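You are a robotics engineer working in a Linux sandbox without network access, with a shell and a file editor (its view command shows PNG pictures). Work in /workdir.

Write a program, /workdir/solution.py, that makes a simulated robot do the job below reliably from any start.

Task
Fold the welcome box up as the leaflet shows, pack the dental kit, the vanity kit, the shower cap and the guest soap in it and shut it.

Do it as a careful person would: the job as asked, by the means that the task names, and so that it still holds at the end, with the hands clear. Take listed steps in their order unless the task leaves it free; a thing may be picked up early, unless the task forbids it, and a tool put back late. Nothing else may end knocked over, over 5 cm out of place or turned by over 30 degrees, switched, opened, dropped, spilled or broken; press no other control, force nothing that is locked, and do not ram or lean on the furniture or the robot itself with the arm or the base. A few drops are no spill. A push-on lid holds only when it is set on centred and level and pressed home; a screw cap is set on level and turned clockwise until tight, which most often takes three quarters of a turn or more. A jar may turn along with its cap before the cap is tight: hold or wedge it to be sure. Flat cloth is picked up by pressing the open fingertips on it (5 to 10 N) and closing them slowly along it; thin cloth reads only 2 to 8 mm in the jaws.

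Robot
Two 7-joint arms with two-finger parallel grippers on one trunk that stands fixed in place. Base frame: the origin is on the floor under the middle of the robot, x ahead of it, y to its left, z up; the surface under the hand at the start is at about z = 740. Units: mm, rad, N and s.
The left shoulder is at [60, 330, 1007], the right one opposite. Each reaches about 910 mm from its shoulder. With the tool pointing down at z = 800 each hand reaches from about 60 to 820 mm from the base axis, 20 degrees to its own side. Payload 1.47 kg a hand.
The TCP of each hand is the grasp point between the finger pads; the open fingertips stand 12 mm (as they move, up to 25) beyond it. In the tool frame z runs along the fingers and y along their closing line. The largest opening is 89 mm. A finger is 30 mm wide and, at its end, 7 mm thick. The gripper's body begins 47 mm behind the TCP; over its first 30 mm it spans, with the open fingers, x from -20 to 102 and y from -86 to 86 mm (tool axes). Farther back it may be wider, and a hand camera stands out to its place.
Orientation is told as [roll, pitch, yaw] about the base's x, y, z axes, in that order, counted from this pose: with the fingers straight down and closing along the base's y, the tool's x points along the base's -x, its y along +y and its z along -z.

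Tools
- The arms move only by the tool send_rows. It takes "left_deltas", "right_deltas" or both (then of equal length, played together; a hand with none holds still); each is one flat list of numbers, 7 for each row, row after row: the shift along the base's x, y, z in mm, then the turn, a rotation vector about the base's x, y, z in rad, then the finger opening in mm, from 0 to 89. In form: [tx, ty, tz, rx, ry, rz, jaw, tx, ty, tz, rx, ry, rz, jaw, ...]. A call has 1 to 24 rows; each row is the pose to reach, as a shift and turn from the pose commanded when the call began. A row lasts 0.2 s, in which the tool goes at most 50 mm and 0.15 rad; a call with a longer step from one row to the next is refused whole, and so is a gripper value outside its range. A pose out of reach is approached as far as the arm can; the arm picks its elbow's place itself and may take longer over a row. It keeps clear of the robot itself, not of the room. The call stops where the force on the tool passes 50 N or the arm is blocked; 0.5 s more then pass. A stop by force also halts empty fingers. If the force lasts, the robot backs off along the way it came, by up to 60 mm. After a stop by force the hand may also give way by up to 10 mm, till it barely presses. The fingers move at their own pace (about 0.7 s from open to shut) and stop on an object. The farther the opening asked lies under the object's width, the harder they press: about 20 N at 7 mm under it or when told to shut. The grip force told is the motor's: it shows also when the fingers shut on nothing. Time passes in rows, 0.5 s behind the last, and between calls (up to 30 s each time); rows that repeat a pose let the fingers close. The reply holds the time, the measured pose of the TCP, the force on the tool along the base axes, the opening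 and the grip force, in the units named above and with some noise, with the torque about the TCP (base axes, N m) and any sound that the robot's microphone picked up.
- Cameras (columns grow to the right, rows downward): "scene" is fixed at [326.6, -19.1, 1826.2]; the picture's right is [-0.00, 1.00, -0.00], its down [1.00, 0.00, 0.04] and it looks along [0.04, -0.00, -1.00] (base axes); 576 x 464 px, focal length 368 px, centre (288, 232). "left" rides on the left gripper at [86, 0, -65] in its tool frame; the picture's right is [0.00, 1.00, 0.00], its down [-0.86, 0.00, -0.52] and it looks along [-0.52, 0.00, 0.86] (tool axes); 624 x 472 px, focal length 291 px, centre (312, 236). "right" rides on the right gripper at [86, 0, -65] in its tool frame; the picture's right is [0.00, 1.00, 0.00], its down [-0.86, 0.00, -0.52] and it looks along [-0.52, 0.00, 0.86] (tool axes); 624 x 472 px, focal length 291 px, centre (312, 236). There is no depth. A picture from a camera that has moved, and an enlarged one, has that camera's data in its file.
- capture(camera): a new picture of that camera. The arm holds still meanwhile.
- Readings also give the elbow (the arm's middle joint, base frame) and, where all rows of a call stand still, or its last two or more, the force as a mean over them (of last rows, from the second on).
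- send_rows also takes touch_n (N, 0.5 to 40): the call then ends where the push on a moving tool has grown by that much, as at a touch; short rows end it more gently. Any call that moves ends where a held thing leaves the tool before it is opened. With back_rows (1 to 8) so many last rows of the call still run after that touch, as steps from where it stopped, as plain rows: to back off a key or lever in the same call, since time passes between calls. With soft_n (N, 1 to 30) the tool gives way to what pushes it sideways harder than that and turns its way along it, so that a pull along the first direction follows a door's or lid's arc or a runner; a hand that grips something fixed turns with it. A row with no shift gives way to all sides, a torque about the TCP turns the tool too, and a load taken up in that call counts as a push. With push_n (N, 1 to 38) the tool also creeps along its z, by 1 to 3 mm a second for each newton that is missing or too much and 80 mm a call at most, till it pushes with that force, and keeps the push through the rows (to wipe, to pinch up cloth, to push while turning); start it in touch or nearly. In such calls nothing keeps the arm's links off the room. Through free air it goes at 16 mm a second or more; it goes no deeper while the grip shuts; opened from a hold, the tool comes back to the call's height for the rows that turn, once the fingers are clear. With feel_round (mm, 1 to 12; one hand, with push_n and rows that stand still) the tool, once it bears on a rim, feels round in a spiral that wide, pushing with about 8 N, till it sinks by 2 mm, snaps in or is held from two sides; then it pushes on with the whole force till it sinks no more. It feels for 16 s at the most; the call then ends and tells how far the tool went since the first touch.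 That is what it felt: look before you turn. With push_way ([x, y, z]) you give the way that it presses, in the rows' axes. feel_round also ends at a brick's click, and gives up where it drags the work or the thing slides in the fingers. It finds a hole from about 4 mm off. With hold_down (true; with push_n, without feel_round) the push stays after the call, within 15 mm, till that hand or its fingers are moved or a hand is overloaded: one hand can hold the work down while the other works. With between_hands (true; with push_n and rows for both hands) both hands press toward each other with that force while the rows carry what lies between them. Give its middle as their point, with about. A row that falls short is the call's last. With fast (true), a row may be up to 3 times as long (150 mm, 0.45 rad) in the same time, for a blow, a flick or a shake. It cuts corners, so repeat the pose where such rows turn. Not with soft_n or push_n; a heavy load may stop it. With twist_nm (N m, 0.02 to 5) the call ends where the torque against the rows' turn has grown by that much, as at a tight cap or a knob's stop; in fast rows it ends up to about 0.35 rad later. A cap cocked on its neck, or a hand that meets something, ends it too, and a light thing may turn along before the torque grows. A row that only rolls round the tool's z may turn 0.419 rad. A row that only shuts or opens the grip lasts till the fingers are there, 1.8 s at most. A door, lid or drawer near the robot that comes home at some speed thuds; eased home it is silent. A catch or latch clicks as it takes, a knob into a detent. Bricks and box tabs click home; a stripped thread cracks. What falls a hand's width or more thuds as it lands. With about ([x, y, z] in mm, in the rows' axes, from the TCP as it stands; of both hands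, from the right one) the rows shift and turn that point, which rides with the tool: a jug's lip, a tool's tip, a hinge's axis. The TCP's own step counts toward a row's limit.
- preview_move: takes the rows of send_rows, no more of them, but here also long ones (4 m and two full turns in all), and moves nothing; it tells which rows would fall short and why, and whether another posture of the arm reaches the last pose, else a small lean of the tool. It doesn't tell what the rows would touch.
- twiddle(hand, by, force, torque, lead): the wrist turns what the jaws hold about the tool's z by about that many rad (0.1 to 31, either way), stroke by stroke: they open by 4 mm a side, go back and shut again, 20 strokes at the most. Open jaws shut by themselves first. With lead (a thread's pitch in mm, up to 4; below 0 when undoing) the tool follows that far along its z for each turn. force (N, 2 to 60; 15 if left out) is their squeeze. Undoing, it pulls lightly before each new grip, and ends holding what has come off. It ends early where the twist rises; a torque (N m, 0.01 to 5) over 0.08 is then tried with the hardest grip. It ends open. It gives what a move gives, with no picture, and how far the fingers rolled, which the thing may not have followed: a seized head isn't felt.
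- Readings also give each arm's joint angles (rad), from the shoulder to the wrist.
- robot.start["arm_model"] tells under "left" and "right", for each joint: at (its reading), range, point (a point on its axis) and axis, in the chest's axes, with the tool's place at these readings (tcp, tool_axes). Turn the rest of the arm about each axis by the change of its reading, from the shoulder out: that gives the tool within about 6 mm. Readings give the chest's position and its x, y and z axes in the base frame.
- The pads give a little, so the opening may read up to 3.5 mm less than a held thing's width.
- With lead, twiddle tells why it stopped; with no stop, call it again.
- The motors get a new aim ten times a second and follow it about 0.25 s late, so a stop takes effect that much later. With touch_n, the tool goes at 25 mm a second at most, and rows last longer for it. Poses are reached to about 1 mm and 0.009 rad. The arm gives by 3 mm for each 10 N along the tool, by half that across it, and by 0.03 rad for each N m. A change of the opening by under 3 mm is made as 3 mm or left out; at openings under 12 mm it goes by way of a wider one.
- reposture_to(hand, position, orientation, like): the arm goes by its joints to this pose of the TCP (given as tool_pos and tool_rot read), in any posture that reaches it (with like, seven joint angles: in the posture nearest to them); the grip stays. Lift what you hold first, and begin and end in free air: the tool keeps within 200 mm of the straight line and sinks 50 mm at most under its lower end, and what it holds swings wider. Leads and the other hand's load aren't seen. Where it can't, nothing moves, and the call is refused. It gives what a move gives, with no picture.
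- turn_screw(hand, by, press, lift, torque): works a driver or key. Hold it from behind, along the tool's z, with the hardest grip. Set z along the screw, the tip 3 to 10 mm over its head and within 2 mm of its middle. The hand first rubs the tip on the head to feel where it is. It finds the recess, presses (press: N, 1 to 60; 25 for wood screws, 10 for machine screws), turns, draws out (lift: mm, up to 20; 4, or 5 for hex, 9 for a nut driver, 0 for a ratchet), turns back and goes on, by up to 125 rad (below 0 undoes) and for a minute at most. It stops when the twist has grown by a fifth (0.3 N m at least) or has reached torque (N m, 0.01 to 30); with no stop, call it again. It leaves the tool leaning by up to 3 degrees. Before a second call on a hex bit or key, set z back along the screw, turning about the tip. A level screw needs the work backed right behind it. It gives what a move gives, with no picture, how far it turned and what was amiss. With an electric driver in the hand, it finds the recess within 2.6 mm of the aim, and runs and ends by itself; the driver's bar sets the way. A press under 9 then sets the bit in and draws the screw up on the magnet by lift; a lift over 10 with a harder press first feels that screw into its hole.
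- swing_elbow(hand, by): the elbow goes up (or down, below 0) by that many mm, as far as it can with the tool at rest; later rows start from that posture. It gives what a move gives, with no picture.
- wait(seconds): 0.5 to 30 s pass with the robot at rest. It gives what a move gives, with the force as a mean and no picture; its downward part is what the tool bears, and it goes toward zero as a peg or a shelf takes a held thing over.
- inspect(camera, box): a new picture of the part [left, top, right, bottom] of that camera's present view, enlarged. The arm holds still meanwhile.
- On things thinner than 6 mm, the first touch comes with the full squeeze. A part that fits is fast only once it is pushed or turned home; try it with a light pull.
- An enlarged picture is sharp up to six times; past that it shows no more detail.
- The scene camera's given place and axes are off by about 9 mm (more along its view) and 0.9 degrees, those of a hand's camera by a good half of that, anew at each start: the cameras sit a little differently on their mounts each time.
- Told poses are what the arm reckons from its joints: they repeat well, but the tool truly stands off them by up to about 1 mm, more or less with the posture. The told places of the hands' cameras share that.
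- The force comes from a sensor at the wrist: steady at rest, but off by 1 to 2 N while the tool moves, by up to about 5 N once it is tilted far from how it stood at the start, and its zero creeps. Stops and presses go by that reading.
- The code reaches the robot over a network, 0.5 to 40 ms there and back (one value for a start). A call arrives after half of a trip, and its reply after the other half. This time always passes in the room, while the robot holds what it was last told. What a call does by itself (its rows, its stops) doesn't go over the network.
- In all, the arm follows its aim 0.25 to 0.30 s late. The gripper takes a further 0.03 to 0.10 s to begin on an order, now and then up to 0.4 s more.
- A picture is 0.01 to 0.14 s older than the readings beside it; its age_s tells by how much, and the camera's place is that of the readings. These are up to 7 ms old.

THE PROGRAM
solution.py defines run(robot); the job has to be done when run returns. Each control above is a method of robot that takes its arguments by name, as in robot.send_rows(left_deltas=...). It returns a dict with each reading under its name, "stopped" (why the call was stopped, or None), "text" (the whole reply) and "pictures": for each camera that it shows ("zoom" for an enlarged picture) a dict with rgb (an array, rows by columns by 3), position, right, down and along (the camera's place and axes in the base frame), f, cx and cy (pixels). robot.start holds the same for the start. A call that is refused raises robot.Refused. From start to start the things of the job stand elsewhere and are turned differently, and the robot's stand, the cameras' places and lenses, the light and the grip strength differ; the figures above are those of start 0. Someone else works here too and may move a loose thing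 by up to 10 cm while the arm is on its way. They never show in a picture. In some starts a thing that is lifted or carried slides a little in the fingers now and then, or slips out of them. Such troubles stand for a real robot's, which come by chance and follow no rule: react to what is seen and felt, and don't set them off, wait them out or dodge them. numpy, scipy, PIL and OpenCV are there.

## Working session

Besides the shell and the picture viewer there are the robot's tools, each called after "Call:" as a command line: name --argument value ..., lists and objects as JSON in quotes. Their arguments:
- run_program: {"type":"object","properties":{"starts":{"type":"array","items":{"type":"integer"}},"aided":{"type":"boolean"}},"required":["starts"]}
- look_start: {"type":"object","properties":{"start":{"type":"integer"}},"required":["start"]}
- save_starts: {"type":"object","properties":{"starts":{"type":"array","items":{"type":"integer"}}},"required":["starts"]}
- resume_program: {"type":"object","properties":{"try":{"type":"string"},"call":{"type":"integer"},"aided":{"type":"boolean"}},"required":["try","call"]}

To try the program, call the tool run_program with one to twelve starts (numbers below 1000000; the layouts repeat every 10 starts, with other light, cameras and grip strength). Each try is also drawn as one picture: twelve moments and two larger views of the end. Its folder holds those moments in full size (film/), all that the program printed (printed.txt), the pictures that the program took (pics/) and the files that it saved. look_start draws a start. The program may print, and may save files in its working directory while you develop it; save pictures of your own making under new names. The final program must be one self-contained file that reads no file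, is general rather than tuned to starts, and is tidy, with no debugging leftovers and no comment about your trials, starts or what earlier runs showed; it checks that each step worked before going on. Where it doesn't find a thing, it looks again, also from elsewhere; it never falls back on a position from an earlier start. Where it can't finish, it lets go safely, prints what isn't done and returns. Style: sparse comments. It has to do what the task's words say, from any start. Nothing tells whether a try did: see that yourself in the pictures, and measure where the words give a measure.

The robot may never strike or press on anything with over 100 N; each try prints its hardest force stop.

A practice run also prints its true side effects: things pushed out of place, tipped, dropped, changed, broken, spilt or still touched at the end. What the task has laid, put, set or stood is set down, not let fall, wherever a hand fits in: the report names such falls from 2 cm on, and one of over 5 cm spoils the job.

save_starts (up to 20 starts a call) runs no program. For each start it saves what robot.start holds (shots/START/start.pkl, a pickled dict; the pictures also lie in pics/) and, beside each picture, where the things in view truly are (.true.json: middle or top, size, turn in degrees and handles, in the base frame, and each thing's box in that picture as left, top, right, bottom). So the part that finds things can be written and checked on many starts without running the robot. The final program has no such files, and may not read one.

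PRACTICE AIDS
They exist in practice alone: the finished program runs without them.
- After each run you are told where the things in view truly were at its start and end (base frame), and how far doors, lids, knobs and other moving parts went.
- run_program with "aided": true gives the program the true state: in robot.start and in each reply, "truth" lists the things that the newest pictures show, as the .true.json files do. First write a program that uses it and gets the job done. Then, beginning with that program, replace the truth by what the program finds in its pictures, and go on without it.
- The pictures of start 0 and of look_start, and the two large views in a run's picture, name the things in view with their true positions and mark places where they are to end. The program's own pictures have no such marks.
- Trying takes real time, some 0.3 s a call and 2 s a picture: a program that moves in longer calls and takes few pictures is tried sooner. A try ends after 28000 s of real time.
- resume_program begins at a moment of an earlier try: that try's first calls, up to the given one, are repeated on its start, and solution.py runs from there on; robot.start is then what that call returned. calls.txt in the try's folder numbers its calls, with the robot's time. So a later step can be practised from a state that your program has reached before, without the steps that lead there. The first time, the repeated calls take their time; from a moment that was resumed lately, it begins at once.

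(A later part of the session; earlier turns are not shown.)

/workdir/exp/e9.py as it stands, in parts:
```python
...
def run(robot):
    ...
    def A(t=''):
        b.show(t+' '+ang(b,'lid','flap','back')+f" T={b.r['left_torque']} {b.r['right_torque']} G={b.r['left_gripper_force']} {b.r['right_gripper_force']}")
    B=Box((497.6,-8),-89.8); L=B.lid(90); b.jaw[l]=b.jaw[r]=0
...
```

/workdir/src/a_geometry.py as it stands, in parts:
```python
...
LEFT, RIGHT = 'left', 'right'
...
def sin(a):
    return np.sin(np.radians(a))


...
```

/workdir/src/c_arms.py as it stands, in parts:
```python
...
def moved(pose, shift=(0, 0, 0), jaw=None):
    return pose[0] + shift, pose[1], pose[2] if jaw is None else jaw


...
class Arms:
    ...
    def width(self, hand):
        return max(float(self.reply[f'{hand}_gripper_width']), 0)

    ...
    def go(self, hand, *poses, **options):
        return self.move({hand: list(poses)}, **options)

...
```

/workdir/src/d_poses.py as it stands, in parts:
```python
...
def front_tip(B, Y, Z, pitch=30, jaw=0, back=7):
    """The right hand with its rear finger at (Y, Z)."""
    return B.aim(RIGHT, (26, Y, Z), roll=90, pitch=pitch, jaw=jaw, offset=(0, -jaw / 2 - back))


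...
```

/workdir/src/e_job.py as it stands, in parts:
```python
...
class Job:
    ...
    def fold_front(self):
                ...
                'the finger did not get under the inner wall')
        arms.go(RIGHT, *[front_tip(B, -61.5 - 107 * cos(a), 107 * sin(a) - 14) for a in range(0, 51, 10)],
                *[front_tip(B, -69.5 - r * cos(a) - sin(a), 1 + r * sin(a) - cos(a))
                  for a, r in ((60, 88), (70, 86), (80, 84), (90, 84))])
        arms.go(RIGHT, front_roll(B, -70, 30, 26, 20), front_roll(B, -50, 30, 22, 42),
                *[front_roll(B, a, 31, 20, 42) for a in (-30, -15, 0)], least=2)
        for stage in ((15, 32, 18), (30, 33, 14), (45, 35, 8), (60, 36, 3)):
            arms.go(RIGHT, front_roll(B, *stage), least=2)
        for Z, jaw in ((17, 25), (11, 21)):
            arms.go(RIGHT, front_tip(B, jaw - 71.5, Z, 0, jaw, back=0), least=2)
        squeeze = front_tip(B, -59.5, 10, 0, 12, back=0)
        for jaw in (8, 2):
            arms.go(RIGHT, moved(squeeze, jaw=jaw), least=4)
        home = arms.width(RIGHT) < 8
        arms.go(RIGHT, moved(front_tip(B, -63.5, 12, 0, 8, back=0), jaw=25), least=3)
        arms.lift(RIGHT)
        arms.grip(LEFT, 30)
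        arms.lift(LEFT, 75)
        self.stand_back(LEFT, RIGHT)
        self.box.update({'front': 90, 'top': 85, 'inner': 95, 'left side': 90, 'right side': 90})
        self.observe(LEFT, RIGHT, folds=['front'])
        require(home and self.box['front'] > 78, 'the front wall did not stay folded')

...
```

```bash
cd /workdir && sed -n 205,285p src/e_job.py; cat src/z_debug.py; cat build.py; cat lg.sh
```

```text
                path += slide_path(path[-1], next_stage(path[-1], goal, self.edge))

        def cells(points):
            return (points[:, :2] - grid[0, 0])[:, ::-1] / 5

        def distance_to(outlines):
            return 5 * cv2.distanceTransform(1 - fill(grid.shape[:2], map(cells, outlines)), cv2.DIST_L2, 5)

        def rim(name, item):
            top = item_faces(name, item, True)
            return rim_weights(top, 10)[0] @ top[0]

        def nearest(distance, points):
            return sample(distance, cells(points)[:, None]).min()

        swept = distance_to([B.world(panel[3]) for B in path for panel in PANELS.values()])
        for name in ITEMS:
            self.items[name] = self.items[name] or self.locate(name)
        for name in sorted(ITEMS, key=lambda name: -abs(self.items[name]['y'])):
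            item = self.items[name]
            points = rim(name, item)
            if nearest(swept, points) > 25:
                continue
            others = distance_to([item_faces(n, self.items[n], True)[0] for n in ITEMS if n != name])
            spots = []
            for shift in table_grid(-300, 300, -400, 400, 10, 0).reshape(-1, 3):
                p = points + shift
                if (self.edge + 25 < p[:, 0].min() and p[:, 0].max() < self.edge + 440 and np.abs(p[:, 1]).max() < 500
                        and nearest(swept, p) > 40 and nearest(others, p) > 40):
                    spots.append(shift)
            require(spots, f'there is no room to set the {name} aside')
            shift = min(spots, key=np.linalg.norm)
            hand = self.carry(name, {**item, 'x': item['x'] + shift[0], 'y': item['y'] + shift[1], 'z': 0})
            self.stand_back(hand)

    def pack(self, name):
        X, Y, Z = PACKING[name]
        x, y, _ = self.B.point(X, Y, 0)
        hand = hand_for((self.items[name] or self.locate(name))['y'])
        place = {'x': x, 'y': y, 'z': Z, 'yaw': self.box['yaw']}
        hand = self.carry(name, place, roll=-SIGN[hand] * self.box['yaw'] % 180, via=200)
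        self.arms.go(hand, moved(self.arms.goal[hand], 30 * UP, 89))
        seen = self.items[name] = find_item(self.eyes.capture(hand), name, around(place, 60), Z)
        self.stand_back(hand)
        require(seen, f'the {name} is not in the box')
        X, Y, _ = self.B.local(item_faces(name, seen, True)[0]).T
        require(np.abs(X).max() < 85 and -50 < Y.min(), f'the {name} lies in the way of the lid')

    # ------------------------------------------------------------ holding the blank

    def press(self, hand, pose):
        arms = self.arms
        if self.holder:
            self.stand_back(self.holder)
        arms.travel({hand: moved(pose, 8 * UP)})
        touched = arms.go(hand, moved(pose, -7 * UP), touch_n=3)
        require(touched and abs(arms.pose(hand)[0][2] - pose[0][2]) < 5, "the box's floor was not felt")
        arms.bear_down(hand, 15)
        self.holder = hand

    def drag(self, hand, path):
        arms, B = self.arms, self.B
        P, Q, jaw = arms.goal[hand]
        rows = [(F.world(B.local(P)), F.R @ B.R.T @ Q, jaw) for F in path]
        onward = unit(rows[-1][0] - ([(P,)] + rows)[-2][0])
        rows += [moved(rows[-1], 2 * onward), rows[-1]]
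        end = ''
        while rows and not end:
            sunk = arms.goal[hand][0][2] - P[2]
            end = arms.send({hand: [moved(row, sunk * UP) for row in rows[:24]]},
                            push_n=15, push_way=[0, 0, -1], hold_down=True)
            rows = rows[24:]
        now = arms.goal[hand]
        turn = np.degrees(rotvec(now[1] @ Q.T)[2])
        x, y, _ = now[0] + rot((0, 0, turn)) @ (B.origin - P)
        self.box.update(x=x, y=y, yaw=B.yaw + turn)
        if end:
            self.stand_back(hand)

    def slide_to(self, hand, goal):
        """Slide the blank by its floor, and keep it held down there."""

# ======== DEV ONLY ========
import pickle, traceback
RESUME = None
TRIES = 1
STOP_AFTER = None
SHORT = {'front':'front wall','top':'wall top','inner':'inner wall','back':'back wall','flap':'lid flap','left wing':'left lid wing','right wing':'right lid wing'}
PIV={'left side':(-96,0),'right side':(96,0),'front wall':(0,-69.5),'back wall':(0,69.5),'welcome box':(0,0)}
LOG=open('log.txt','w'); JL=open('joints.txt','w'); NC=[0]; TR={}; LAST={}
def log(*a): print(*a,file=LOG); LOG.flush()
def ab(k): return ''.join(w[0] for w in k.split()).upper() if ' ' in k else k[:3]
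def true_angles(t): return {k:t[SHORT.get(k,k)]['now'] for k in FLAT if SHORT.get(k,k) in t}
def true_pose(t):
    ks=[k for k in PIV if k in t]
    if len(ks)<2: return None
    A=np.array([PIV[k] for k in ks],float);W=np.array([t[k].get('pivot',t[k]['centre'])[:2] for k in ks]); a=A-A.mean(0); w=W-W.mean(0)
    yaw=np.degrees(np.arctan2((a[:,0]*w[:,1]-a[:,1]*w[:,0]).sum(),(a*w).sum()))
    return (*(W.mean(0)-rot((0,0,yaw))[:2,:2]@A.mean(0)),yaw)
_call=Arms.call
def call(self,control,**kw):
    r=_call(self,control,**kw); NC[0]+=1
    t={x['name'].replace('welcome box ',''):x for x in r.get('truth',[])}; TR.update(t)
    who=[f.name for f in traceback.extract_stack() if f.name not in('call','send','move','go','travel','run','attempt','<module>','<lambda>','wrapper','dev_run')][-2:]
    o=f"{NC[0]} {self.reply['clock']:.1f} {control[:4]} {'/'.join(who)}"
    for h in SIGN:
        if h+'_deltas' in kw: o+=f" |{h[0]} {np.round(r[h+'_tool_pos']).astype(int).tolist()} F={np.round(r[h+'_contact_force'],1).tolist()} w={r[h+'_gripper_width']}"
    if control in('send_rows','wait'):
        A={k:round(v) for k,v in true_angles(t).items()}; o+=' '+' '.join(f'{ab(k)}={v}' for k,v in A.items() if abs(v-LAST.get(k,0))>=2)
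        LAST.update({k:v for k,v in A.items() if abs(v-LAST.get(k,0))>=2})
    if r.get('stopped'): o+=' STOP '+r['stopped'][:110]
    for k in r:
        if 'reach' in k or 'heard' in k: o+=f' NOTE {k[:5]} {r[k]}'
    log(o)
    if control in('send_rows','reposture_to'): print(NC[0],who[-1],*[h[0]+str(np.round(r[h+'_joint angles'],1).tolist()) for h in SIGN if h+'_deltas' in kw or kw.get('hand')==h],file=JL); JL.flush()
    return r
Arms.call=call
_obs=Job.observe; OBS=[]
def observe(self,*hands,folds=()):
    before=dict(self.box); TR.clear(); n0=NC[0]
    try: box=_obs(self,*hands,folds=folds)
    finally: OBS.append(dict(n0=n0,n1=NC[0],before=before,after=dict(self.box),folds=folds,truth=dict(TR),hands=hands,solids={h:self.arms.solids(h) for h in SIGN},mounts=dict(self.eyes.mounts))); pickle.dump(OBS,open('obs.pkl','wb'))
    p=true_pose(TR); A=true_angles(TR)
    log('   OBS',np.round([box['x'],box['y'],box['yaw']],1).tolist(),'err',p and np.round([box['x']-p[0],box['y']-p[1],wrap(box['yaw']-p[2])],1).tolist(),' '.join(f"{ab(k)}={box[k]:.0f}/{A.get(k,np.nan):.0f}" for k in FLAT if k in folds or abs(box[k]-A.get(k,box[k]))>6))
    return box
Job.observe=observe
_find=find_item
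def find_item(view,name,region,z=0.0):
    f=_find(view,name,region,z); t=TR.get(name)
    log('   ITEM',name,view.camera,f and (np.round([f['x'],f['y'],f['yaw'],f['score'],f['share']],2).tolist(), t and np.round([f['x']-t['centre'][0],f['y']-t['centre'][1],wrap(f['yaw']-t['yaw'],180),t['tilt']],1).tolist()))
    return f
_off=Job.offset_in_hand
def offset_in_hand(self,hand,name):
    o=_off(self,hand,name); t=TR.get(name); P=self.arms.pose(hand)[0]
    log('   INHAND',name,o.round(1).tolist(),t and ((vec(*t['centre'])-P+UP*(7+tip_length(ITEMS[name][1])-ITEMS[name][2]/2)).round(1).tolist(),t['tilt']))
    return o
Job.offset_in_hand=offset_in_hand
def run(robot):
    job=Job(robot); steps=job.steps(); first=0; SN={}
    if RESUME:
        first=RESUME['step']; NC[0]=RESUME['call']; job.box,job.items,job.edge,job.edge_slope,job.holder=RESUME['job']; job.eyes.mounts.update(RESUME['mounts'])
        job.arms.goal={h:(np.array(p),np.array(q),j) for h,(p,q,j) in RESUME['goal'].items()}; job.eyes.capture('scene')
    for i,(label,step) in list(enumerate(steps))[first:]:
        pl=lambda d:d and {k:float(v) for k,v in d.items()}
        SN[i]=dict(step=i,call=NC[0],job=(pl(job.box),{k:pl(v) for k,v in job.items.items()},job.edge and float(job.edge),float(job.edge_slope),job.holder),mounts=pl(job.eyes.mounts),goal={h:(p.tolist(),q.tolist(),float(j)) for h,(p,q,j) in job.arms.goal.items()})
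        pickle.dump(SN,open('snaps.pkl','wb')); log('=====',i,label,'call',NC[0])
        if not job.attempt(label,step,TRIES): print('Not done:',label); break
        if STOP_AFTER==i: break
    job.eyes.capture('scene'); job.eyes.capture(RIGHT); job.eyes.capture(LEFT)
    print('edge',job.edge,'end',{ab(k):round(v) for k,v in true_angles(TR).items()})
    log('END',{ab(k):round(v) for k,v in true_angles(TR).items()},{n:(job.B.local(vec(*TR[n]['centre'])).round().tolist(),TR[n]['tilt']) for n in ITEMS if n in TR})
#!/usr/bin/env python3
# build.py final | dev [tries=N] [stop=N] [resume=RUNDIR:STEP]
import sys,glob,pickle,py_compile
src=''.join(open(f).read() for f in sorted(glob.glob('/workdir/src/[a-y]_*.py')))
if sys.argv[1]=='dev':
    src+=open('/workdir/src/z_debug.py').read(); o=dict(a.split('=') for a in sys.argv[2:])
    if 'tries' in o: src+=f"TRIES={o['tries']}\n"
    if 'stop' in o: src+=f"STOP_AFTER={o['stop']}\n"
    if 'resume' in o:
        d,k=o['resume'].split(':'); s=pickle.load(open(f'/workdir/runs/{d}/snaps.pkl','rb'))[int(k)]; src+=f'RESUME={s!r}\n'; print('resume try',d,'call',s['call'])
    if 'extra' in o: src+=open(o['extra']).read()
open('/workdir/solution.py','w').write(src); py_compile.compile('/workdir/solution.py',doraise=True)
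#!/bin/bash
# lg.sh RUN [from-line-regex] : compact log
d=$(ls -d /workdir/runs/$(printf %03d $1)_* | head -1); [ -n "$3" ] && d=/workdir/runs/$(printf %03d $1)_start$3
sed -n "/${2:-=====}/,\$p" $d/log.txt | grep -v ' capt \| insp ' | sed 's/ send / /; s/, /,/g; s/STOP stopped in row/STOP row/; s/: the force on the tool changed by as much.*/ touch/' | cut -c1-200
```

```bash
cd /workdir && cat src/b_vision.py; ls runs | tail -20
```

```text
# ---------------------------------------------------------------- vision

def sample(image, uv):
    uv = (uv - 0.5).astype(np.float32)
    return cv2.remap(image, uv[..., 0], uv[..., 1], cv2.INTER_LINEAR)


def fill(shape, polygons):
    mask = np.zeros(shape, np.uint8)
    for p in polygons:
        cv2.fillPoly(mask, [np.round((np.clip(p, -3000, 3000) - 0.5) * 16).astype(np.int32)], 1, shift=4)
    return mask


class View:
    """A picture, with the camera's mounting error taken from the shared table of mounts."""

    def __init__(self, picture, camera, mounts):
        self.camera, self.mounts = camera, mounts
        self.rgb = np.asarray(picture['rgb'], np.float32)
        self.shape = self.rgb.shape[:2]
        self.told = Frame(vec(*picture['position']),
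                          np.stack([picture[k] for k in ('right', 'down', 'along')], 1))
        self.f, self.centre = picture['f'], vec(picture['cx'], picture['cy'])
        self.hidden = np.zeros(self.shape, np.uint8)
        r, g, b = cv2.split(cv2.GaussianBlur(self.rgb, (0, 0), 0.8))
        self.teal = (g + b) / 2 - r
        self.is_card = ((np.minimum(g, b) - r) / (r + g + b + 25) > 0.085).astype(np.uint8)

    def mount(self, state):
        return [(state or {}).get((self.camera, i), self.mounts[self.camera, i]) for i in range(8)]

    def frame(self, state=None):
        m = self.mount(state)
        return Frame(self.told.point(*m[:3]), self.told.R @ rot(m[3:6]))

    def project(self, points, state=None):
        p = self.frame(state).local(points)
        p = p[..., :2] / np.maximum(p[..., 2:], 5)
        zoom, bulge = self.mount(state)[6:]
        radius = np.minimum((p ** 2).sum(-1, keepdims=True), 2)
        return self.centre + self.f * p * (1 + (zoom + bulge * radius) / 100)

    def silhouette(self, faces, state=None):
        return fill(self.shape, [self.project(face, state) for face in faces])

    def hide(self, solids):
        ahead = [s for s in solids if self.frame().local(s)[:, 2].min() > 5]
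        self.hidden |= fill(self.shape, [cv2.convexHull(self.project(s).astype(np.float32))[:, 0]
                                         for s in ahead])

    def tints(self):
        """Log red/green, blue/green and brightness, each against the bare table."""
        uv = self.project(table_grid(380, 800, -500, 500, 10))
        colours = sample(self.rgb, uv)[sample(1 - self.hidden, uv) > 0]
        total = colours.sum(1)
        grey = (np.abs(colours - total[:, None] / 3).max(1) < 0.06 * total) & (total > 150)
        table = np.median(colours[grey], 0) if grey.any() else vec(125, 117, 107)
        r, g, b = cv2.split(np.log((cv2.GaussianBlur(self.rgb, (0, 0), 0.8) + 4) / (table + 4)))
        return r - g, b - g, g


def rim_weights(faces, spacing=5):
    """Points along all edges, as weights of the corners, and each edge's two ends."""
    rows, ends, first = [], [], 0
    total = sum(len(face) for face in faces)
    for face in faces:
        for i in range(len(face)):
            j = (i + 1) % len(face)
            n = int(np.linalg.norm(face[i] - face[j]) / spacing)
            for t in (np.arange(n) + 0.5) / max(n, 1):
                rows.append(np.zeros(total))
                rows[-1][[first + i, first + j]] = 1 - t, t
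                ends.append((first + i, first + j))
        first += len(face)
    return np.array(rows), np.array(ends)


def match_outline(view, image, faces, state, reach, contrast):
    """Where the image steps down across the model's outline, searched within reach mm."""
    W, ends = rim_weights(faces)
    corners = np.vstack(faces)
    depth = view.frame(state).local(W @ corners)[:, 2]
    uv, at = view.project(W @ corners, state), view.project(corners, state)
    normal = (at[ends[:, 1]] - at[ends[:, 0]])[:, ::-1] * (1, -1)
    normal /= np.linalg.norm(normal, axis=1, keepdims=True) + 1e-9
    mask = view.silhouette(faces, state).astype(np.float32)
    probe = sample(mask, uv[:, None] + normal[:, None] * vec(-5, -2.5, 2.5, 5)[:, None]) > 0.5
    normal[probe[:, 2]] *= -1
    keep = (probe[:, 0] == probe[:, 1]) & (probe[:, 1] != probe[:, 2]) & (probe[:, 2] == probe[:, 3])
    keep &= (depth > 30) & (uv > 6).all(1) & (uv < vec(*view.shape[::-1]) - 6).all(1)
    keep &= sample(view.hidden, uv[:, None])[:, 0] == 0
    if not keep.any():
        return None
    W, uv, normal, scale = W[keep], uv[keep], normal[keep], depth[keep] / view.f
    span = np.clip(reach / scale, 3, 50)
    steps = np.arange(-int(span.max()) - 3, int(span.max()) + 4.0)
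    profile = sample(image, uv[:, None] + normal[:, None] * steps[:, None])
    drop = (profile[:, :-4] + profile[:, 1:-3] - profile[:, 3:-1] - profile[:, 4:]) / 2
    steps = steps[2:-2]
    near = np.abs(steps) <= span[:, None]
    peak = np.zeros_like(near)
    peak[:, 1:-1] = (drop[:, 1:-1] >= drop[:, :-2]) & (drop[:, 1:-1] > drop[:, 2:])
    score = np.where(near & peak, drop * (1 - 0.5 * np.abs(steps) / span[:, None]), 0)
    k, row = np.clip(score.argmax(1), 1, len(steps) - 2), np.arange(len(uv))
    a, b, c = drop[row, k - 1], drop[row, k], drop[row, k + 1]
    found = (score.max(1) > 0) & (b > contrast)
    shift = steps[k] + np.clip(0.5 * (a - c) / np.minimum(a - 2 * b + c, -1e-6), -1, 1)
    return W, uv, normal, scale, shift * scale, found


def fit_outline(pictures, faces_of, state, free, reaches=(14, 8, 5, 3, 2.5)):
    """Adjust the free entries of state (name: spread) to outlines in (view, image, contrast).

    Returns the new state and the share of the visible outline that agrees with it.
    """
    names, prior, state = list(free), dict(state), dict(state)
    spread = vec(*free.values())
    share = 0
    for reach in reaches:
        A, b, total = [], [], 0
        for view, image, contrast in pictures:
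            eye = view.frame(state).origin
            match = match_outline(view, image, faces_of(state, eye), state, reach, contrast)
            if match is None:
                continue
            W, uv, normal, scale, shift, found = match
            total += len(found)
            J = np.zeros((len(uv), len(names)))
            for i, name in enumerate(names):
                if not isinstance(name, tuple) or name[0] == view.camera:
                    moved = {**state, name: state[name] + 0.05}
                    d = view.project(W @ np.vstack(faces_of(moved, eye)), moved) - uv
                    J[:, i] = (d * normal).sum(1) * scale / 0.05
            A.append(J[found])
            b.append(shift[found])
        if sum(map(len, b)) < 8:
            return prior, 0.0
        A, b = np.vstack(A), np.concatenate(b)
        pull = vec(*[prior[n] - state[n] for n in names])
        step = np.zeros(len(names))
        for width in reach * vec(0.8, 0.6, 0.4, 0.3, 0.3):
            w = 0.3 / (1 + ((b - A @ step) / width) ** 2) ** 2
            step = np.linalg.solve((A.T * w) @ A + np.diag(spread ** -2), (A.T * w) @ b + pull / spread ** 2)
        state.update({n: state[n] + d for n, d in zip(names, step)})
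        share = np.sum(np.abs(b - A @ step) < 1.5) / total
    return state, share


def fit_box(views, state, free, **options):
    return fit_outline([(v, v.teal, 12) for v in views], box_faces, state, free, **options)


def table_grid(x0, x1, y0, y1, step, z=TABLE):
    x, y = np.meshgrid(np.arange(x0, x1, step), np.arange(y0, y1, step), indexing='ij')
    return np.stack([x, y, np.full(x.shape, z)], -1)


def search_box(view, state, yaws):
    """Coarse place of the box, folded as in state, anywhere on the table."""
    step = 5
    uv = view.project(table_grid(50, 1050, -650, 650, step))
    seen = sample(1 - view.hidden, uv) * (2.0 * sample(view.is_card, uv) - 1)
    best = -np.inf, state
    for yaw in yaws:
        guess = {**state, 'yaw': yaw}
        x0, y0 = state['x'] - 320, state['y'] - 320
        mask = view.silhouette(box_faces(guess, view.frame().origin))
        body = sample(mask, view.project(table_grid(x0, x0 + 640, y0, y0 + 640, step)))
        pattern = 2.0 * body - cv2.dilate(body, np.ones((9, 9), np.uint8))
        score = cv2.filter2D(seen.astype(np.float32), -1, pattern, borderType=cv2.BORDER_CONSTANT)
        i, j = np.unravel_index(score.argmax(), score.shape)
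        if score[i, j] > best[0]:
            best = score[i, j], {**guess, 'x': 50.0 + i * step, 'y': -650.0 + j * step}
    return best[1]


def mismatch(views, state):
    """Area, in mm^2, over which the model's silhouette and the card in the pictures differ."""
    area = 0
    for view in views:
        eye = view.frame().origin
        wrong = (view.silhouette(box_faces(state, eye)) ^ view.is_card) & (1 - view.hidden)
        area += cv2.countNonZero(wrong) * (np.linalg.norm(eye - frame_of(state).origin) / view.f) ** 2
    return area


def find_edge(views, box):
    """The table's near edge as (x at y = 0, slope), from views that look back at the robot."""
    xs, slopes = np.arange(220, 470.0), np.arange(-0.12, 0.121, 0.005)
    total = np.zeros((len(slopes), len(xs)))
    for view in views:
        card = view.silhouette(box_faces(box, view.frame().origin))
        clear = 1 - cv2.dilate(view.hidden | card, np.ones((9, 9), np.uint8))
        image = np.log(cv2.GaussianBlur(view.rgb, (0, 0), 1) + 10)
        for i, slope in enumerate(slopes):
            grid = table_grid(xs[0] - 2, xs[-1] + 3, -480, 480, 1)[:, ::8]
            grid[..., 0] += slope * grid[..., 1]
            uv = view.project(grid)
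            colour, seen = sample(image, uv), sample(clear, uv)
            step = colour[4:] - colour[:-4]
            step = np.abs(step.mean(2)) + 2 * np.abs(step[..., 0] - step[..., 1])
            seen = seen[4:] * seen[:-4]
            strength = (np.tanh(step / 0.15) * seen).sum(1) / np.maximum(seen.sum(1), 15)
            total[i] += np.log(strength + 0.08)
    i, j = np.unravel_index(total.argmax(), total.shape)
    return xs[j], slopes[i], np.exp(total[i, j] / len(views)) - 0.08


TINTS = {'vanity kit': (-0.2, -0.2), 'shower cap': (0.31, 0.08), 'guest soap': (0.17, -0.65)}


def item_likeness(view, name, on_card=False):
    red, blue, light = view.tints()
    if name in TINTS:
        tint = (red + 1j * blue) / complex(*TINTS[name])
        like = np.clip(np.abs(tint) * 1.6 - 0.3, 0, 1) * np.clip(2 - np.abs(np.angle(tint)) / 0.28, 0, 1)
        return (like * (light > -1.3)).astype(np.float32)
    white = np.clip((light + (1 if on_card else -0.05)) / 0.3, 0, 1)
    return (white * (np.hypot(red, blue) < 0.16)).astype(np.float32)


def find_item(view, name, region, z=0.0):
    """Pose of an item lying at height z within (x0, x1, y0, y1), or None."""
    length, width, height = ITEMS[name]
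    like = item_likeness(view, name, z > 0)
    step, rim = 3, 96
    x0, x1, y0, y1 = region
    grid = table_grid(x0 - rim, x1 + rim, y0 - rim, y1 + rim, step, TABLE + z + height)
    seen = sample(like * (1 - view.hidden), view.project(grid))
    offsets = table_grid(-rim, rim + 1, -rim, rim + 1, step, 0)
    best = 0.42, None
    for yaw in np.arange(0, 180, 7.5):
        outside = (np.abs(offsets @ rot((0, 0, yaw)))[..., :2] - (length / 2, width / 2)).max(-1)
        body, band = outside < 0, (outside > 3) & (outside < 15)
        score = cv2.filter2D(seen, -1, body / body.sum() - band / band.sum())
        score = score[rim // step:-rim // step, rim // step:-rim // step]
        i, j = np.unravel_index(score.argmax(), score.shape)
        if score[i, j] > best[0]:
            best = score[i, j], {'x': x0 + i * step, 'y': y0 + j * step, 'yaw': yaw, 'z': z}
    if best[1] is None:
        return None
    item, share = fit_outline([(view, like, 0.25)], lambda s, eye: item_faces(name, s, name not in TINTS),
                              best[1], {'x': 10, 'y': 10, 'yaw': 15}, reaches=(10, 7, 4, 3))
    return {**item, 'share': share, 'score': best[0]}

035_start28
035_start29
036_start1
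037_start1
038_start1
039_start1
040_start1
041_start1
042_start1
043_start1
044_start1
045_start1
046_start0
046_start2
046_start3
046_start5
047_start2
048_start0
048_start2
048_start5
```

```bash
cd /workdir && ./lg.sh 48 '===== 4' 0 | head -40; echo; ./lg.sh 48 '===== 4' 2 | head -32; echo; ./lg.sh 48 '===== 4' 5 | head -32; echo; ./lg.sh 46 '===== 4' 3 | head -32
```

```text
===== 4 fold the front wall call 161
162 265.5 fold_front/hold_side |l [455,104,830] F=[-0.4,0.9,-0.8] w=44.1 
163 266.6 fold_front/hold_side |l [445,99,774] F=[-0.7,1.3,-0.7] w=29.9 
164 268.0 hold_side/grip |l [445,99,774] F=[-0.6,0.6,-0.4] w=2.0 LS=92
165 269.1 hold_side/bear_down |l [446,99,774] F=[-4.2,4.1,14.6] w=2.0 
   OBS [427.0,3.7,-89.7] err [-0.2,0.5,-0.1] 
168 272.9 _run_code/fold_front |r [216,-25,773] F=[-0.2,0.1,0.0] w=0.0 
169 275.2 _run_code/fold_front |r [234,-24,744] F=[-0.5,0.1,-0.2] w=0.0 
170 277.7 _run_code/fold_front |r [339,-24,843] F=[-0.8,-0.3,0.6] w=0.0 fro=82 top=7 inn=7
171 280.3 _run_code/fold_front |r [363,-23,811] F=[-1.4,1.5,3.0] w=42.0 fro=90 top=73 inn=12 RS=87 RFE=96
172 281.2 _run_code/fold_front |r [366,-23,806] F=[-1.4,0.3,2.8] w=38.3 top=90 RS=90 RFE=94
173 282.2 _run_code/fold_front |r [368,-24,800] F=[-0.8,-0.1,3.2] w=35.7 top=102 RFE=92
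174 283.2 _run_code/fold_front |r [368,-23,794] F=[0.2,-0.3,3.7] w=31.9 inn=29
175 284.2 _run_code/fold_front |r [368,-23,789] F=[1.3,-0.4,2.7] w=25.5 inn=45
176 285.1 _run_code/fold_front |r [369,-24,782] F=[1.3,0.2,1.9] w=25.5 inn=52
177 286.1 _run_code/fold_front |r [368,-24,778] F=[2.3,-0.2,3.6] w=21.2 inn=58 RFE=90
178 287.5 _run_code/fold_front |r [365,-23,778] F=[4.7,1.1,3.7] w=15.7 top=90 inn=77
179 288.8 _run_code/fold_front |r [365,-23,778] F=[4.6,1.1,3.5] w=15.7 inn=79
180 290.6 _run_code/fold_front |r [361,-24,777] F=[2.2,-0.1,-1.0] w=26.1 inn=75
181 291.6 fold_front/lift |r [359,-24,847] F=[-0.2,0.1,-0.1] w=25.2 fro=51 top=58 inn=41 RS=88
182 292.7 fold_front/grip |l [446,99,768] F=[0.5,1.4,2.9] w=30.4 LS=88
183 293.7 fold_front/lift |l [445,99,842] F=[-0.4,0.8,-0.7] w=29.9 
184 297.2 fold_front/stand_back |r [458,-255,962] F=[-0.2,0.0,-0.1] w=88.7 |l [457,254,961] F=[0.5,0.2,0.8] w=88.7 
185 300.2 repo stand_back/unwind
   OBS [427.6,-1.1,-90.7] err [0.6,0.9,-0.1] fro=46/nan top=81/58 inn=93/41
189 301.6 let_go/stand_back |r [457,-254,961] F=[-0.3,0.0,-0.1] w=88.7 
190 302.4 let_go/stand_back |l [458,254,962] F=[0.3,0.8,0.3] w=88.7 
END {'top': 58,'inn': 41,'RS': 88,'RW': 0,'RFE': 89,'RBE': 91,'LS': 88,'LW': 0,'LFE': 90,'LBE': 91} {'dental kit': ([297.0,117.0,9.0],0),'vanity kit': ([392.0,-37.0,9.0],0),'shower cap': ([-271.0,189.

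===== 4 fold the front wall call 152
153 256.8 fold_front/hold_side |l [500,102,830] F=[-0.1,-0.1,0.1] w=43.6 
154 257.9 fold_front/hold_side |l [491,96,774] F=[-0.2,0.1,0.0] w=29.7 
155 259.3 hold_side/grip |l [491,95,774] F=[0.1,-0.2,0.0] w=2.0 LS=92
156 260.4 hold_side/bear_down |l [492,95,774] F=[-5.2,1.6,14.5] w=2.0 
   OBS [474.2,-0.6,-88.2] err [0.5,0.3,0.2] RFE=83/89
159 263.4 _run_code/fold_front |r [264,-33,772] F=[0.3,0.5,0.5] w=0.0 
160 266.5 _run_code/fold_front |r [281,-32,744] F=[0.3,0.4,0.2] w=0.0 
161 269.0 _run_code/fold_front |r [386,-30,843] F=[-0.6,0.6,0.4] w=0.0 fro=82 top=7 inn=6
162 271.6 _run_code/fold_front |r [411,-28,811] F=[-0.9,0.6,3.8] w=42.2 fro=91 top=74 inn=12 RS=87 RFE=100 LFE=93
163 272.6 _run_code/fold_front |r [413,-29,805] F=[-0.8,1.0,3.5] w=38.0 top=92 RS=90 RFE=96
164 273.5 _run_code/fold_front |r [415,-29,800] F=[0.1,0.2,3.7] w=35.3 top=102 inn=14 RFE=93
165 274.6 _run_code/fold_front |r [416,-28,795] F=[0.8,0.0,3.5] w=31.7 inn=29
166 275.5 _run_code/fold_front |r [414,-29,789] F=[1.1,-0.2,2.9] w=25.1 inn=48
167 276.5 _run_code/fold_front |r [416,-28,783] F=[1.2,-0.7,1.9] w=25.1 inn=53
168 277.4 _run_code/fold_front |r [415,-28,778] F=[3.2,-0.1,4.5] w=21.4 inn=58 RFE=91 LFE=91
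169 279.4 _run_code/fold_front |r [412,-28,778] F=[4.1,-0.5,5.5] w=14.5 fro=89 top=86 inn=84
170 280.7 _run_code/fold_front |r [409,-28,778] F=[-0.1,-0.7,6.5] w=6.9 top=75 inn=105
171 282.9 _run_code/fold_front |r [406,-30,777] F=[-0.2,0.1,0.1] w=24.8 top=82 inn=97
172 283.9 fold_front/lift |r [407,-29,847] F=[-0.1,0.1,0.4] w=24.8 
173 285.0 fold_front/grip |l [492,96,767] F=[0.3,0.1,3.9] w=30.4 
174 286.1 fold_front/lift |l [491,96,841] F=[-0.3,0.0,0.0] w=30.0 
175 289.7 fold_front/stand_back |r [504,-254,961] F=[-0.5,0.0,0.1] w=88.8 |l [504,254,961] F=[-0.1,0.0,0.0] w=88.4 
176 292.8 repo stand_back/unwind
   OBS [475.8,-4.9,-88.8] err [0.8,0.1,-0.0] fro=88/nan RFE=81/90
===== 5 lock its tabs call 179
180 295.8 _run_code/lock_tabs |r [408,-16,827] F=[-0.2,-0.2,0.1] w=0.0 
181 297.6 _run_code/lock_tabs |r [409,-16,819] F=[-0.6,-0.3,0.5] w=0.0 top=88 inn=91 LS=89 STOP row 7 (right hand) touch
182 299.1 lock_tabs/bear_down |r [410,-16,818] F=[-1.5,-2.5,10.3] w=0.0 
183 300.7 lock_tabs/bear_down |r [411,-15,818] F=[-5.9,-6.5,25.4] w=0.0 fro=91 top=90 inn=89
184 301.6 lock_tabs/lift |r [409,-16,834] F=[-0.3,0.0,0.2] w=0.0 
185 304.0 lock_tabs/stand_back |r [506,-254,962] F=[0.0,0.0,0.2] w=88.8 

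===== 4 fold the front wall call 188
189 318.6 fold_front/hold_side |l [499,100,828] F=[0.4,0.1,0.3] w=43.6 
190 320.5 fold_front/hold_side |l [489,94,774] F=[0.4,-0.2,0.3] w=29.7 
191 321.6 hold_side/grip |l [489,94,774] F=[0.4,0.0,0.4] w=2.0 LS=92
192 322.8 hold_side/bear_down |l [490,93,774] F=[-3.8,1.7,13.6] w=2.0 
   OBS [473.4,-3.2,-88.0] err [1.2,-0.2,0.2] RBE=100/91
195 325.9 _run_code/fold_front |r [263,-36,772] F=[0.3,-0.1,1.0] w=0.0 
196 328.2 _run_code/fold_front |r [281,-36,743] F=[-1.6,-0.4,0.6] w=0.0 
197 331.5 _run_code/fold_front |r [386,-32,843] F=[-0.2,0.1,0.5] w=0.0 fro=83 top=6 inn=6
198 334.1 _run_code/fold_front |r [410,-30,811] F=[-1.0,0.6,4.3] w=42.9 fro=91 top=72 inn=13 RS=86 RFE=105 LFE=95
199 335.0 _run_code/fold_front |r [413,-31,805] F=[-0.9,-1.1,4.7] w=38.5 top=92 RS=92 RFE=101
200 336.1 _run_code/fold_front |r [417,-30,805] F=[2.4,-1.2,12.4] w=37.2 inn=16
201 337.1 _run_code/fold_front |r [415,-30,794] F=[0.8,0.2,2.2] w=31.7 fro=88 top=88 inn=56 RS=90 RFE=90 LFE=90 STOP row 2 (right hand): the held thing left the tool; the commanded pose is now the mea
202 337.8 _run_code/fold_front |r [414,-31,793] F=[0.1,0.3,2.1] w=31.2 top=86 inn=51
203 338.8 _run_code/fold_front |r [414,-32,789] F=[1.1,0.2,1.9] w=25.3 top=95 inn=56
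204 339.7 _run_code/fold_front |r [416,-31,782] F=[0.6,0.4,1.5] w=25.3 top=98
205 340.7 _run_code/fold_front |r [414,-31,776] F=[0.6,0.3,1.5] w=21.6 inn=64
206 342.6 _run_code/fold_front |r [410,-31,777] F=[1.8,1.1,3.4] w=10.3 top=76 inn=99
207 344.1 _run_code/fold_front |r [409,-31,776] F=[0.0,-0.6,2.0] w=6.4 fro=90 top=74 inn=106
208 345.9 _run_code/fold_front |r [407,-32,777] F=[-0.6,0.2,0.0] w=24.4 top=79 inn=100
209 347.0 fold_front/lift |r [407,-32,847] F=[-0.4,0.0,0.2] w=24.4 
210 348.4 fold_front/grip |l [491,94,767] F=[1.8,0.2,4.0] w=30.4 
211 349.3 fold_front/lift |l [488,94,840] F=[0.0,0.3,-0.1] w=29.9 
212 352.9 fold_front/stand_back |r [503,-254,962] F=[-0.3,-0.2,-0.1] w=88.4 |l [504,254,962] F=[0.5,-0.2,0.3] w=88.9 
213 356.2 repo stand_back/unwind
   OBS [475.4,-7.5,-88.1] err [1.4,-0.5,0.1] fro=88/nan top=91/79 RBE=100/91
===== 5 lock its tabs call 216
217 358.9 _run_code/lock_tabs |r [408,-19,827] F=[-0.3,0.2,0.2] w=0.0 
218 360.6 _run_code/lock_tabs |r [408,-20,819] F=[-0.7,-0.1,-0.3] w=0.0 top=87 inn=92 LS=89 STOP row 6 (right hand) touch
219 362.1 lock_tabs/bear_down |r [410,-19,819] F=[-0.8,-2.5,9.0] w=0.0  NOTE heard click,click
220 363.7 lock_tabs/bear_down |r [411,-19,818] F=[-6.7,-6.9,24.6] w=0.0 top=89 inn=90
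221 364.6 lock_tabs/lift |r [408,-20,836] F=[-0.3,-0.1,0.0] w=0.0 

===== 4 fold the front wall call 142
143 228.2 fold_front/hold_side |l [509,105,830] F=[-0.3,0.1,-0.1] w=43.6 
144 229.9 fold_front/hold_side |l [498,99,774] F=[-0.1,0.2,-0.4] w=29.5 
145 231.3 hold_side/grip |l [498,99,774] F=[-0.2,0.0,-0.5] w=1.9 LS=91
146 232.4 hold_side/bear_down |l [499,99,774] F=[-3.6,0.4,12.5] w=1.9 
   OBS [476.6,3.9,-91.0] err [1.0,-0.4,0.0] LBE=98/91
149 236.2 _run_code/fold_front |r [264,-18,773] F=[1.1,0.4,0.2] w=0.0 
150 238.5 _run_code/fold_front |r [282,-18,744] F=[-1.2,-0.1,0.3] w=0.0 
151 241.0 _run_code/fold_front |r [388,-20,843] F=[-0.5,0.5,-0.4] w=0.0 fro=83 top=7 inn=6
152 243.6 _run_code/fold_front |r [412,-20,811] F=[-0.7,0.4,3.3] w=42.8 fro=91 top=72 inn=12 RS=86 RFE=106 LFE=95
153 244.5 _run_code/fold_front |r [415,-20,806] F=[-0.4,1.0,3.3] w=38.4 top=90 RS=91 RFE=102
154 245.5 _run_code/fold_front |r [420,-20,805] F=[3.8,-2.3,12.9] w=37.6 inn=14
155 246.4 _run_code/fold_front |r [420,-20,800] F=[3.4,-1.1,11.1] w=32.4 top=64 inn=68 RFE=98 LFE=97
156 247.4 _run_code/fold_front |r [416,-20,788] F=[1.2,-0.2,1.0] w=25.6 fro=88 top=87 inn=66 RS=89 RFE=90 LFE=90
157 248.5 _run_code/fold_front |r [418,-20,783] F=[1.0,0.2,0.8] w=25.6 top=90
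158 249.4 _run_code/fold_front |r [416,-20,777] F=[1.5,0.6,1.2] w=20.8 top=93 inn=71
159 251.3 _run_code/fold_front |r [411,-20,776] F=[0.2,-0.8,4.0] w=8.4 fro=90 top=74 inn=104
160 252.7 _run_code/fold_front |r [410,-20,776] F=[-0.4,0.9,3.5] w=6.5 inn=106
161 254.0 _run_code/fold_front |r [408,-20,777] F=[0.3,-0.2,0.2] w=24.4 top=76 inn=103
162 255.0 fold_front/lift |r [408,-21,847] F=[0.4,0.3,-0.3] w=24.4 
163 256.4 fold_front/grip |l [499,100,768] F=[0.4,0.5,2.7] w=30.4 
164 257.5 fold_front/lift |l [498,100,841] F=[-0.6,-0.1,-0.5] w=30.0 
165 261.2 fold_front/stand_back |r [507,-254,962] F=[0.8,0.0,-0.3] w=88.8 |l [507,254,961] F=[0.0,0.4,-0.7] w=88.3 
   OBS [478.5,0.2,-91.2] err [1.5,-0.8,-0.0] fro=88/nan top=89/76 LBE=102/91
===== 5 lock its tabs call 168
169 264.1 _run_code/lock_tabs |r [411,-8,826] F=[0.4,-0.4,-0.3] w=0.0 
170 265.9 _run_code/lock_tabs |r [412,-8,819] F=[0.5,0.2,0.1] w=0.0 top=83 inn=97 LS=89 STOP row 6 (right hand) touch
171 267.4 lock_tabs/bear_down |r [413,-8,818] F=[-0.5,-2.0,8.5] w=0.0 top=87 inn=92 NOTE heard click,click
172 269.0 lock_tabs/bear_down |r [413,-8,818] F=[-6.8,-5.7,25.5] w=0.0 top=89 inn=90
173 269.7 lock_tabs/lift |r [411,-8,837] F=[0.0,-0.2,-0.5] w=0.0 
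174 272.1 lock_tabs/stand_back |r [509,-255,962] F=[0.7,-0.4,-0.1] w=88.8 
   OBS [478.2,0.2,-91.2] err [1.2,-0.4,0.0] LBE=101/90
```

View /workdir/start0/pics/000_scene.png

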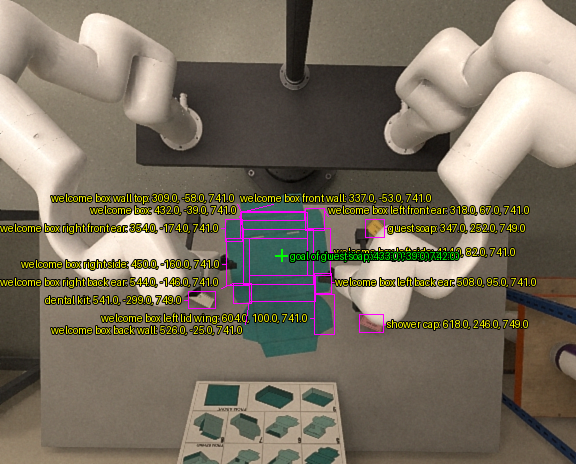

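```bash
cd /workdir && python3 - <<'E'
import re
p='src/z_debug.py'; s=open(p).read()
s=s.replace("""w={r[h+'_gripper_width']}\"""","""w={r[h+'_gripper_width']}\"+(f" g={r[h+'_gripper_force']}" if r[h+'_gripper_force']>2 else '')""")
s=s.replace("""    if r.get('stopped'): o+=' STOP '+r['stopped'][:110]
    for k in r:
        if 'reach' in k or 'heard' in k: o+=f' NOTE {k[:5]} {r[k]}'
""","""    for k in r:
        if 'reach' in k or 'heard' in k: o+=f' NOTE {k[:5]} {r[k]}'
    if r.get('stopped'): o+=' STOP '+r['stopped'][:110]
""")
s=s.replace("""'<lambda>','wrapper','dev_run')""","""'<lambda>','wrapper','dev_run','_run_code')""")
open(p,'w').write(s)
p='src/e_job.py'; s=open(p).read()
old=s[s.index("        for Z, jaw in ((17, 25), (11, 21)):"):s.index("        arms.go(RIGHT, moved(front_tip(B, -63.5, 12")]
new='''        for Z, jaw in ((17, 25), (10, 21)):
            arms.go(RIGHT, front_tip(B, jaw - 71.5, Z, 0, jaw, back=0), least=2)

        # the tabs drag on the floor; rocking the shut hand lifts them over it
        for pitch, jaw in [(0, 8), (0, 2)] + [(7, 2), (-1, 2)] * 5:
            gap = min(arms.width(RIGHT), 14)
            pose = front_tip(B, gap - 71.5, 10 + gap * sin(pitch), pitch, gap, back=0)
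            arms.go(RIGHT, moved(pose, jaw=jaw), least=4)
            home = pitch <= 0 and arms.width(RIGHT) < 8
            if home and jaw == 2:
                break
'''
s=s.replace(old,new)
open(p,'w').write(s)
E
./build.py dev resume=048_start0:4 stop=5
```

```text
resume try 048_start0 call 161
```

Call:
resume_program --try "048_start0" --call 161 --aided true

```text
start 0: the program ran to its end; ended at 316 s after 42 calls; force stops 0; side effects: none; picture: runs/049_start0/film.png
truly, at the start (base frame, mm): welcome box middle [432.0, -39.0, 741.0], turned -81.0 degrees; dental kit middle [541.0, -299.0, 749.0], turned 64.0 degrees; welcome box inside top [433.0, -39.0, 742.0], turned -81.0 degrees; vanity kit middle [386.0, -393.0, 749.0], turned -180.0 degrees; shower cap middle [618.0, 246.0, 749.0], turned 68.0 degrees; guest soap middle [347.0, 252.0, 749.0], turned 49.0 degrees; welcome box left side middle [414.0, 82.0, 741.0], turned to 0.0 degrees (shut 90.0, open 0.0); welcome box left back ear middle [508.0, 95.0, 741.0], turned to 0.0 degrees (shut 90.0, open 0.0); welcome box right side middle [450.0, -160.0, 741.0], turned to 0.0 degrees (shut 90.0, open 0.0); welcome box right front ear middle [354.0, -174.0, 741.0], turned to -0.0 degrees (shut 90.0, open 0.0); welcome box left front ear middle [318.0, 67.0, 741.0], turned to -0.0 degrees (shut 90.0, open 0.0); welcome box right back ear middle [544.0, -146.0, 741.0], turned to 0.0 degrees (shut 90.0, open 0.0); welcome box left lid wing middle [604.0, 100.0, 741.0], turned to 0.0 degrees (shut 90.0, open 0.0); welcome box back wall middle [526.0, -25.0, 741.0], turned to -0.0 degrees (shut 90.0, open 0.0); welcome box front wall middle [337.0, -53.0, 741.0], turned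 to -0.0 degrees (shut 90.0, open 0.0); welcome box wall top middle [309.0, -58.0, 741.0], turned to -0.0 degrees (shut 90.0, open 0.0)
truly, at the end (base frame, mm): welcome box middle [428.0, -1.0, 741.0], turned -90.0 degrees; dental kit middle [541.0, -299.0, 749.0], turned 64.0 degrees; welcome box inside top [429.0, -1.0, 742.0], turned -90.0 degrees; vanity kit middle [386.0, -393.0, 749.0], turned -180.0 degrees; shower cap middle [620.0, 268.0, 749.0], turned 68.0 degrees; guest soap middle [338.0, 324.0, 749.0], turned 49.0 degrees; welcome box right side middle [427.0, -97.0, 767.0], turned to 89.2 degrees (shut 90.0, open 0.0); welcome box left side middle [428.0, 96.0, 767.0], turned to 89.4 degrees (shut 90.0, open 0.0); welcome box right back ear middle [494.0, -70.0, 767.0], turned to 90.7 degrees (shut 90.0, open 0.0); welcome box left back ear middle [495.0, 67.0, 767.0], turned to 90.8 degrees (shut 90.0, open 0.0); welcome box right lid wing middle [618.0, -114.0, 741.0], turned to 0.1 degrees (shut 90.0, open 0.0); welcome box left lid wing middle [619.0, 111.0, 741.0], turned to 0.0 degrees (shut 90.0, open 0.0); welcome box wall top middle [360.0, 0.0, 793.0], turned to 89.3 degrees (shut 90.0, open 0.0); welcome box inner wall middle [363.0, 0.0, 767.0], turned to 89.9 degrees (shut 90.0, open 0.0); welcome box front wall middle [358.0, 0.0, 767.0], turned to 89.5 degrees (shut 90.0, open 0.0); welcome box back wall middle [523.0, -1.0, 741.0], turned to -0.0 degrees (shut 90.0, open 0.0)
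truly, parts that move: welcome box left side turns from 90 (shut) to 0 (open) degrees: 0 at the start, 0 to 147.2 on the way, 89.4 at the end; welcome box left back ear turns from 90 (shut) to 0 (open) degrees: 0 at the start, -22.8 to 159.6 on the way, 90.8 at the end; welcome box right side turns from 90 (shut) to 0 (open) degrees: 0 at the start, 0 to 147.6 on the way, 89.2 at the end; welcome box right front ear turns from 90 (shut) to 0 (open) degrees: -0 at the start, -23.9 to 160.2 on the way, 89.6 at the end; welcome box left front ear turns from 90 (shut) to 0 (open) degrees: -0 at the start, -22.8 to 159.3 on the way, 89.6 at the end; welcome box right back ear turns from 90 (shut) to 0 (open) degrees: 0 at the start, -23.9 to 159.9 on the way, 90.7 at the end; welcome box left lid wing turns from 90 (shut) to 0 (open) degrees: 0 at the start, 0 to 0 on the way, 0 at the end; welcome box back wall turns from 90 (shut) to 0 (open) degrees: -0 at the start, -0 to 0.1 on the way, -0 at the end
edge 275.0 end {'fro': 90, 'top': 89, 'inn': 90, 'bac': 0, 'RS': 89, 'RW': 0, 'RBE': 91, 'LS': 89, 'LW': 0, 'LFE': 90, 'LBE': 91}
```

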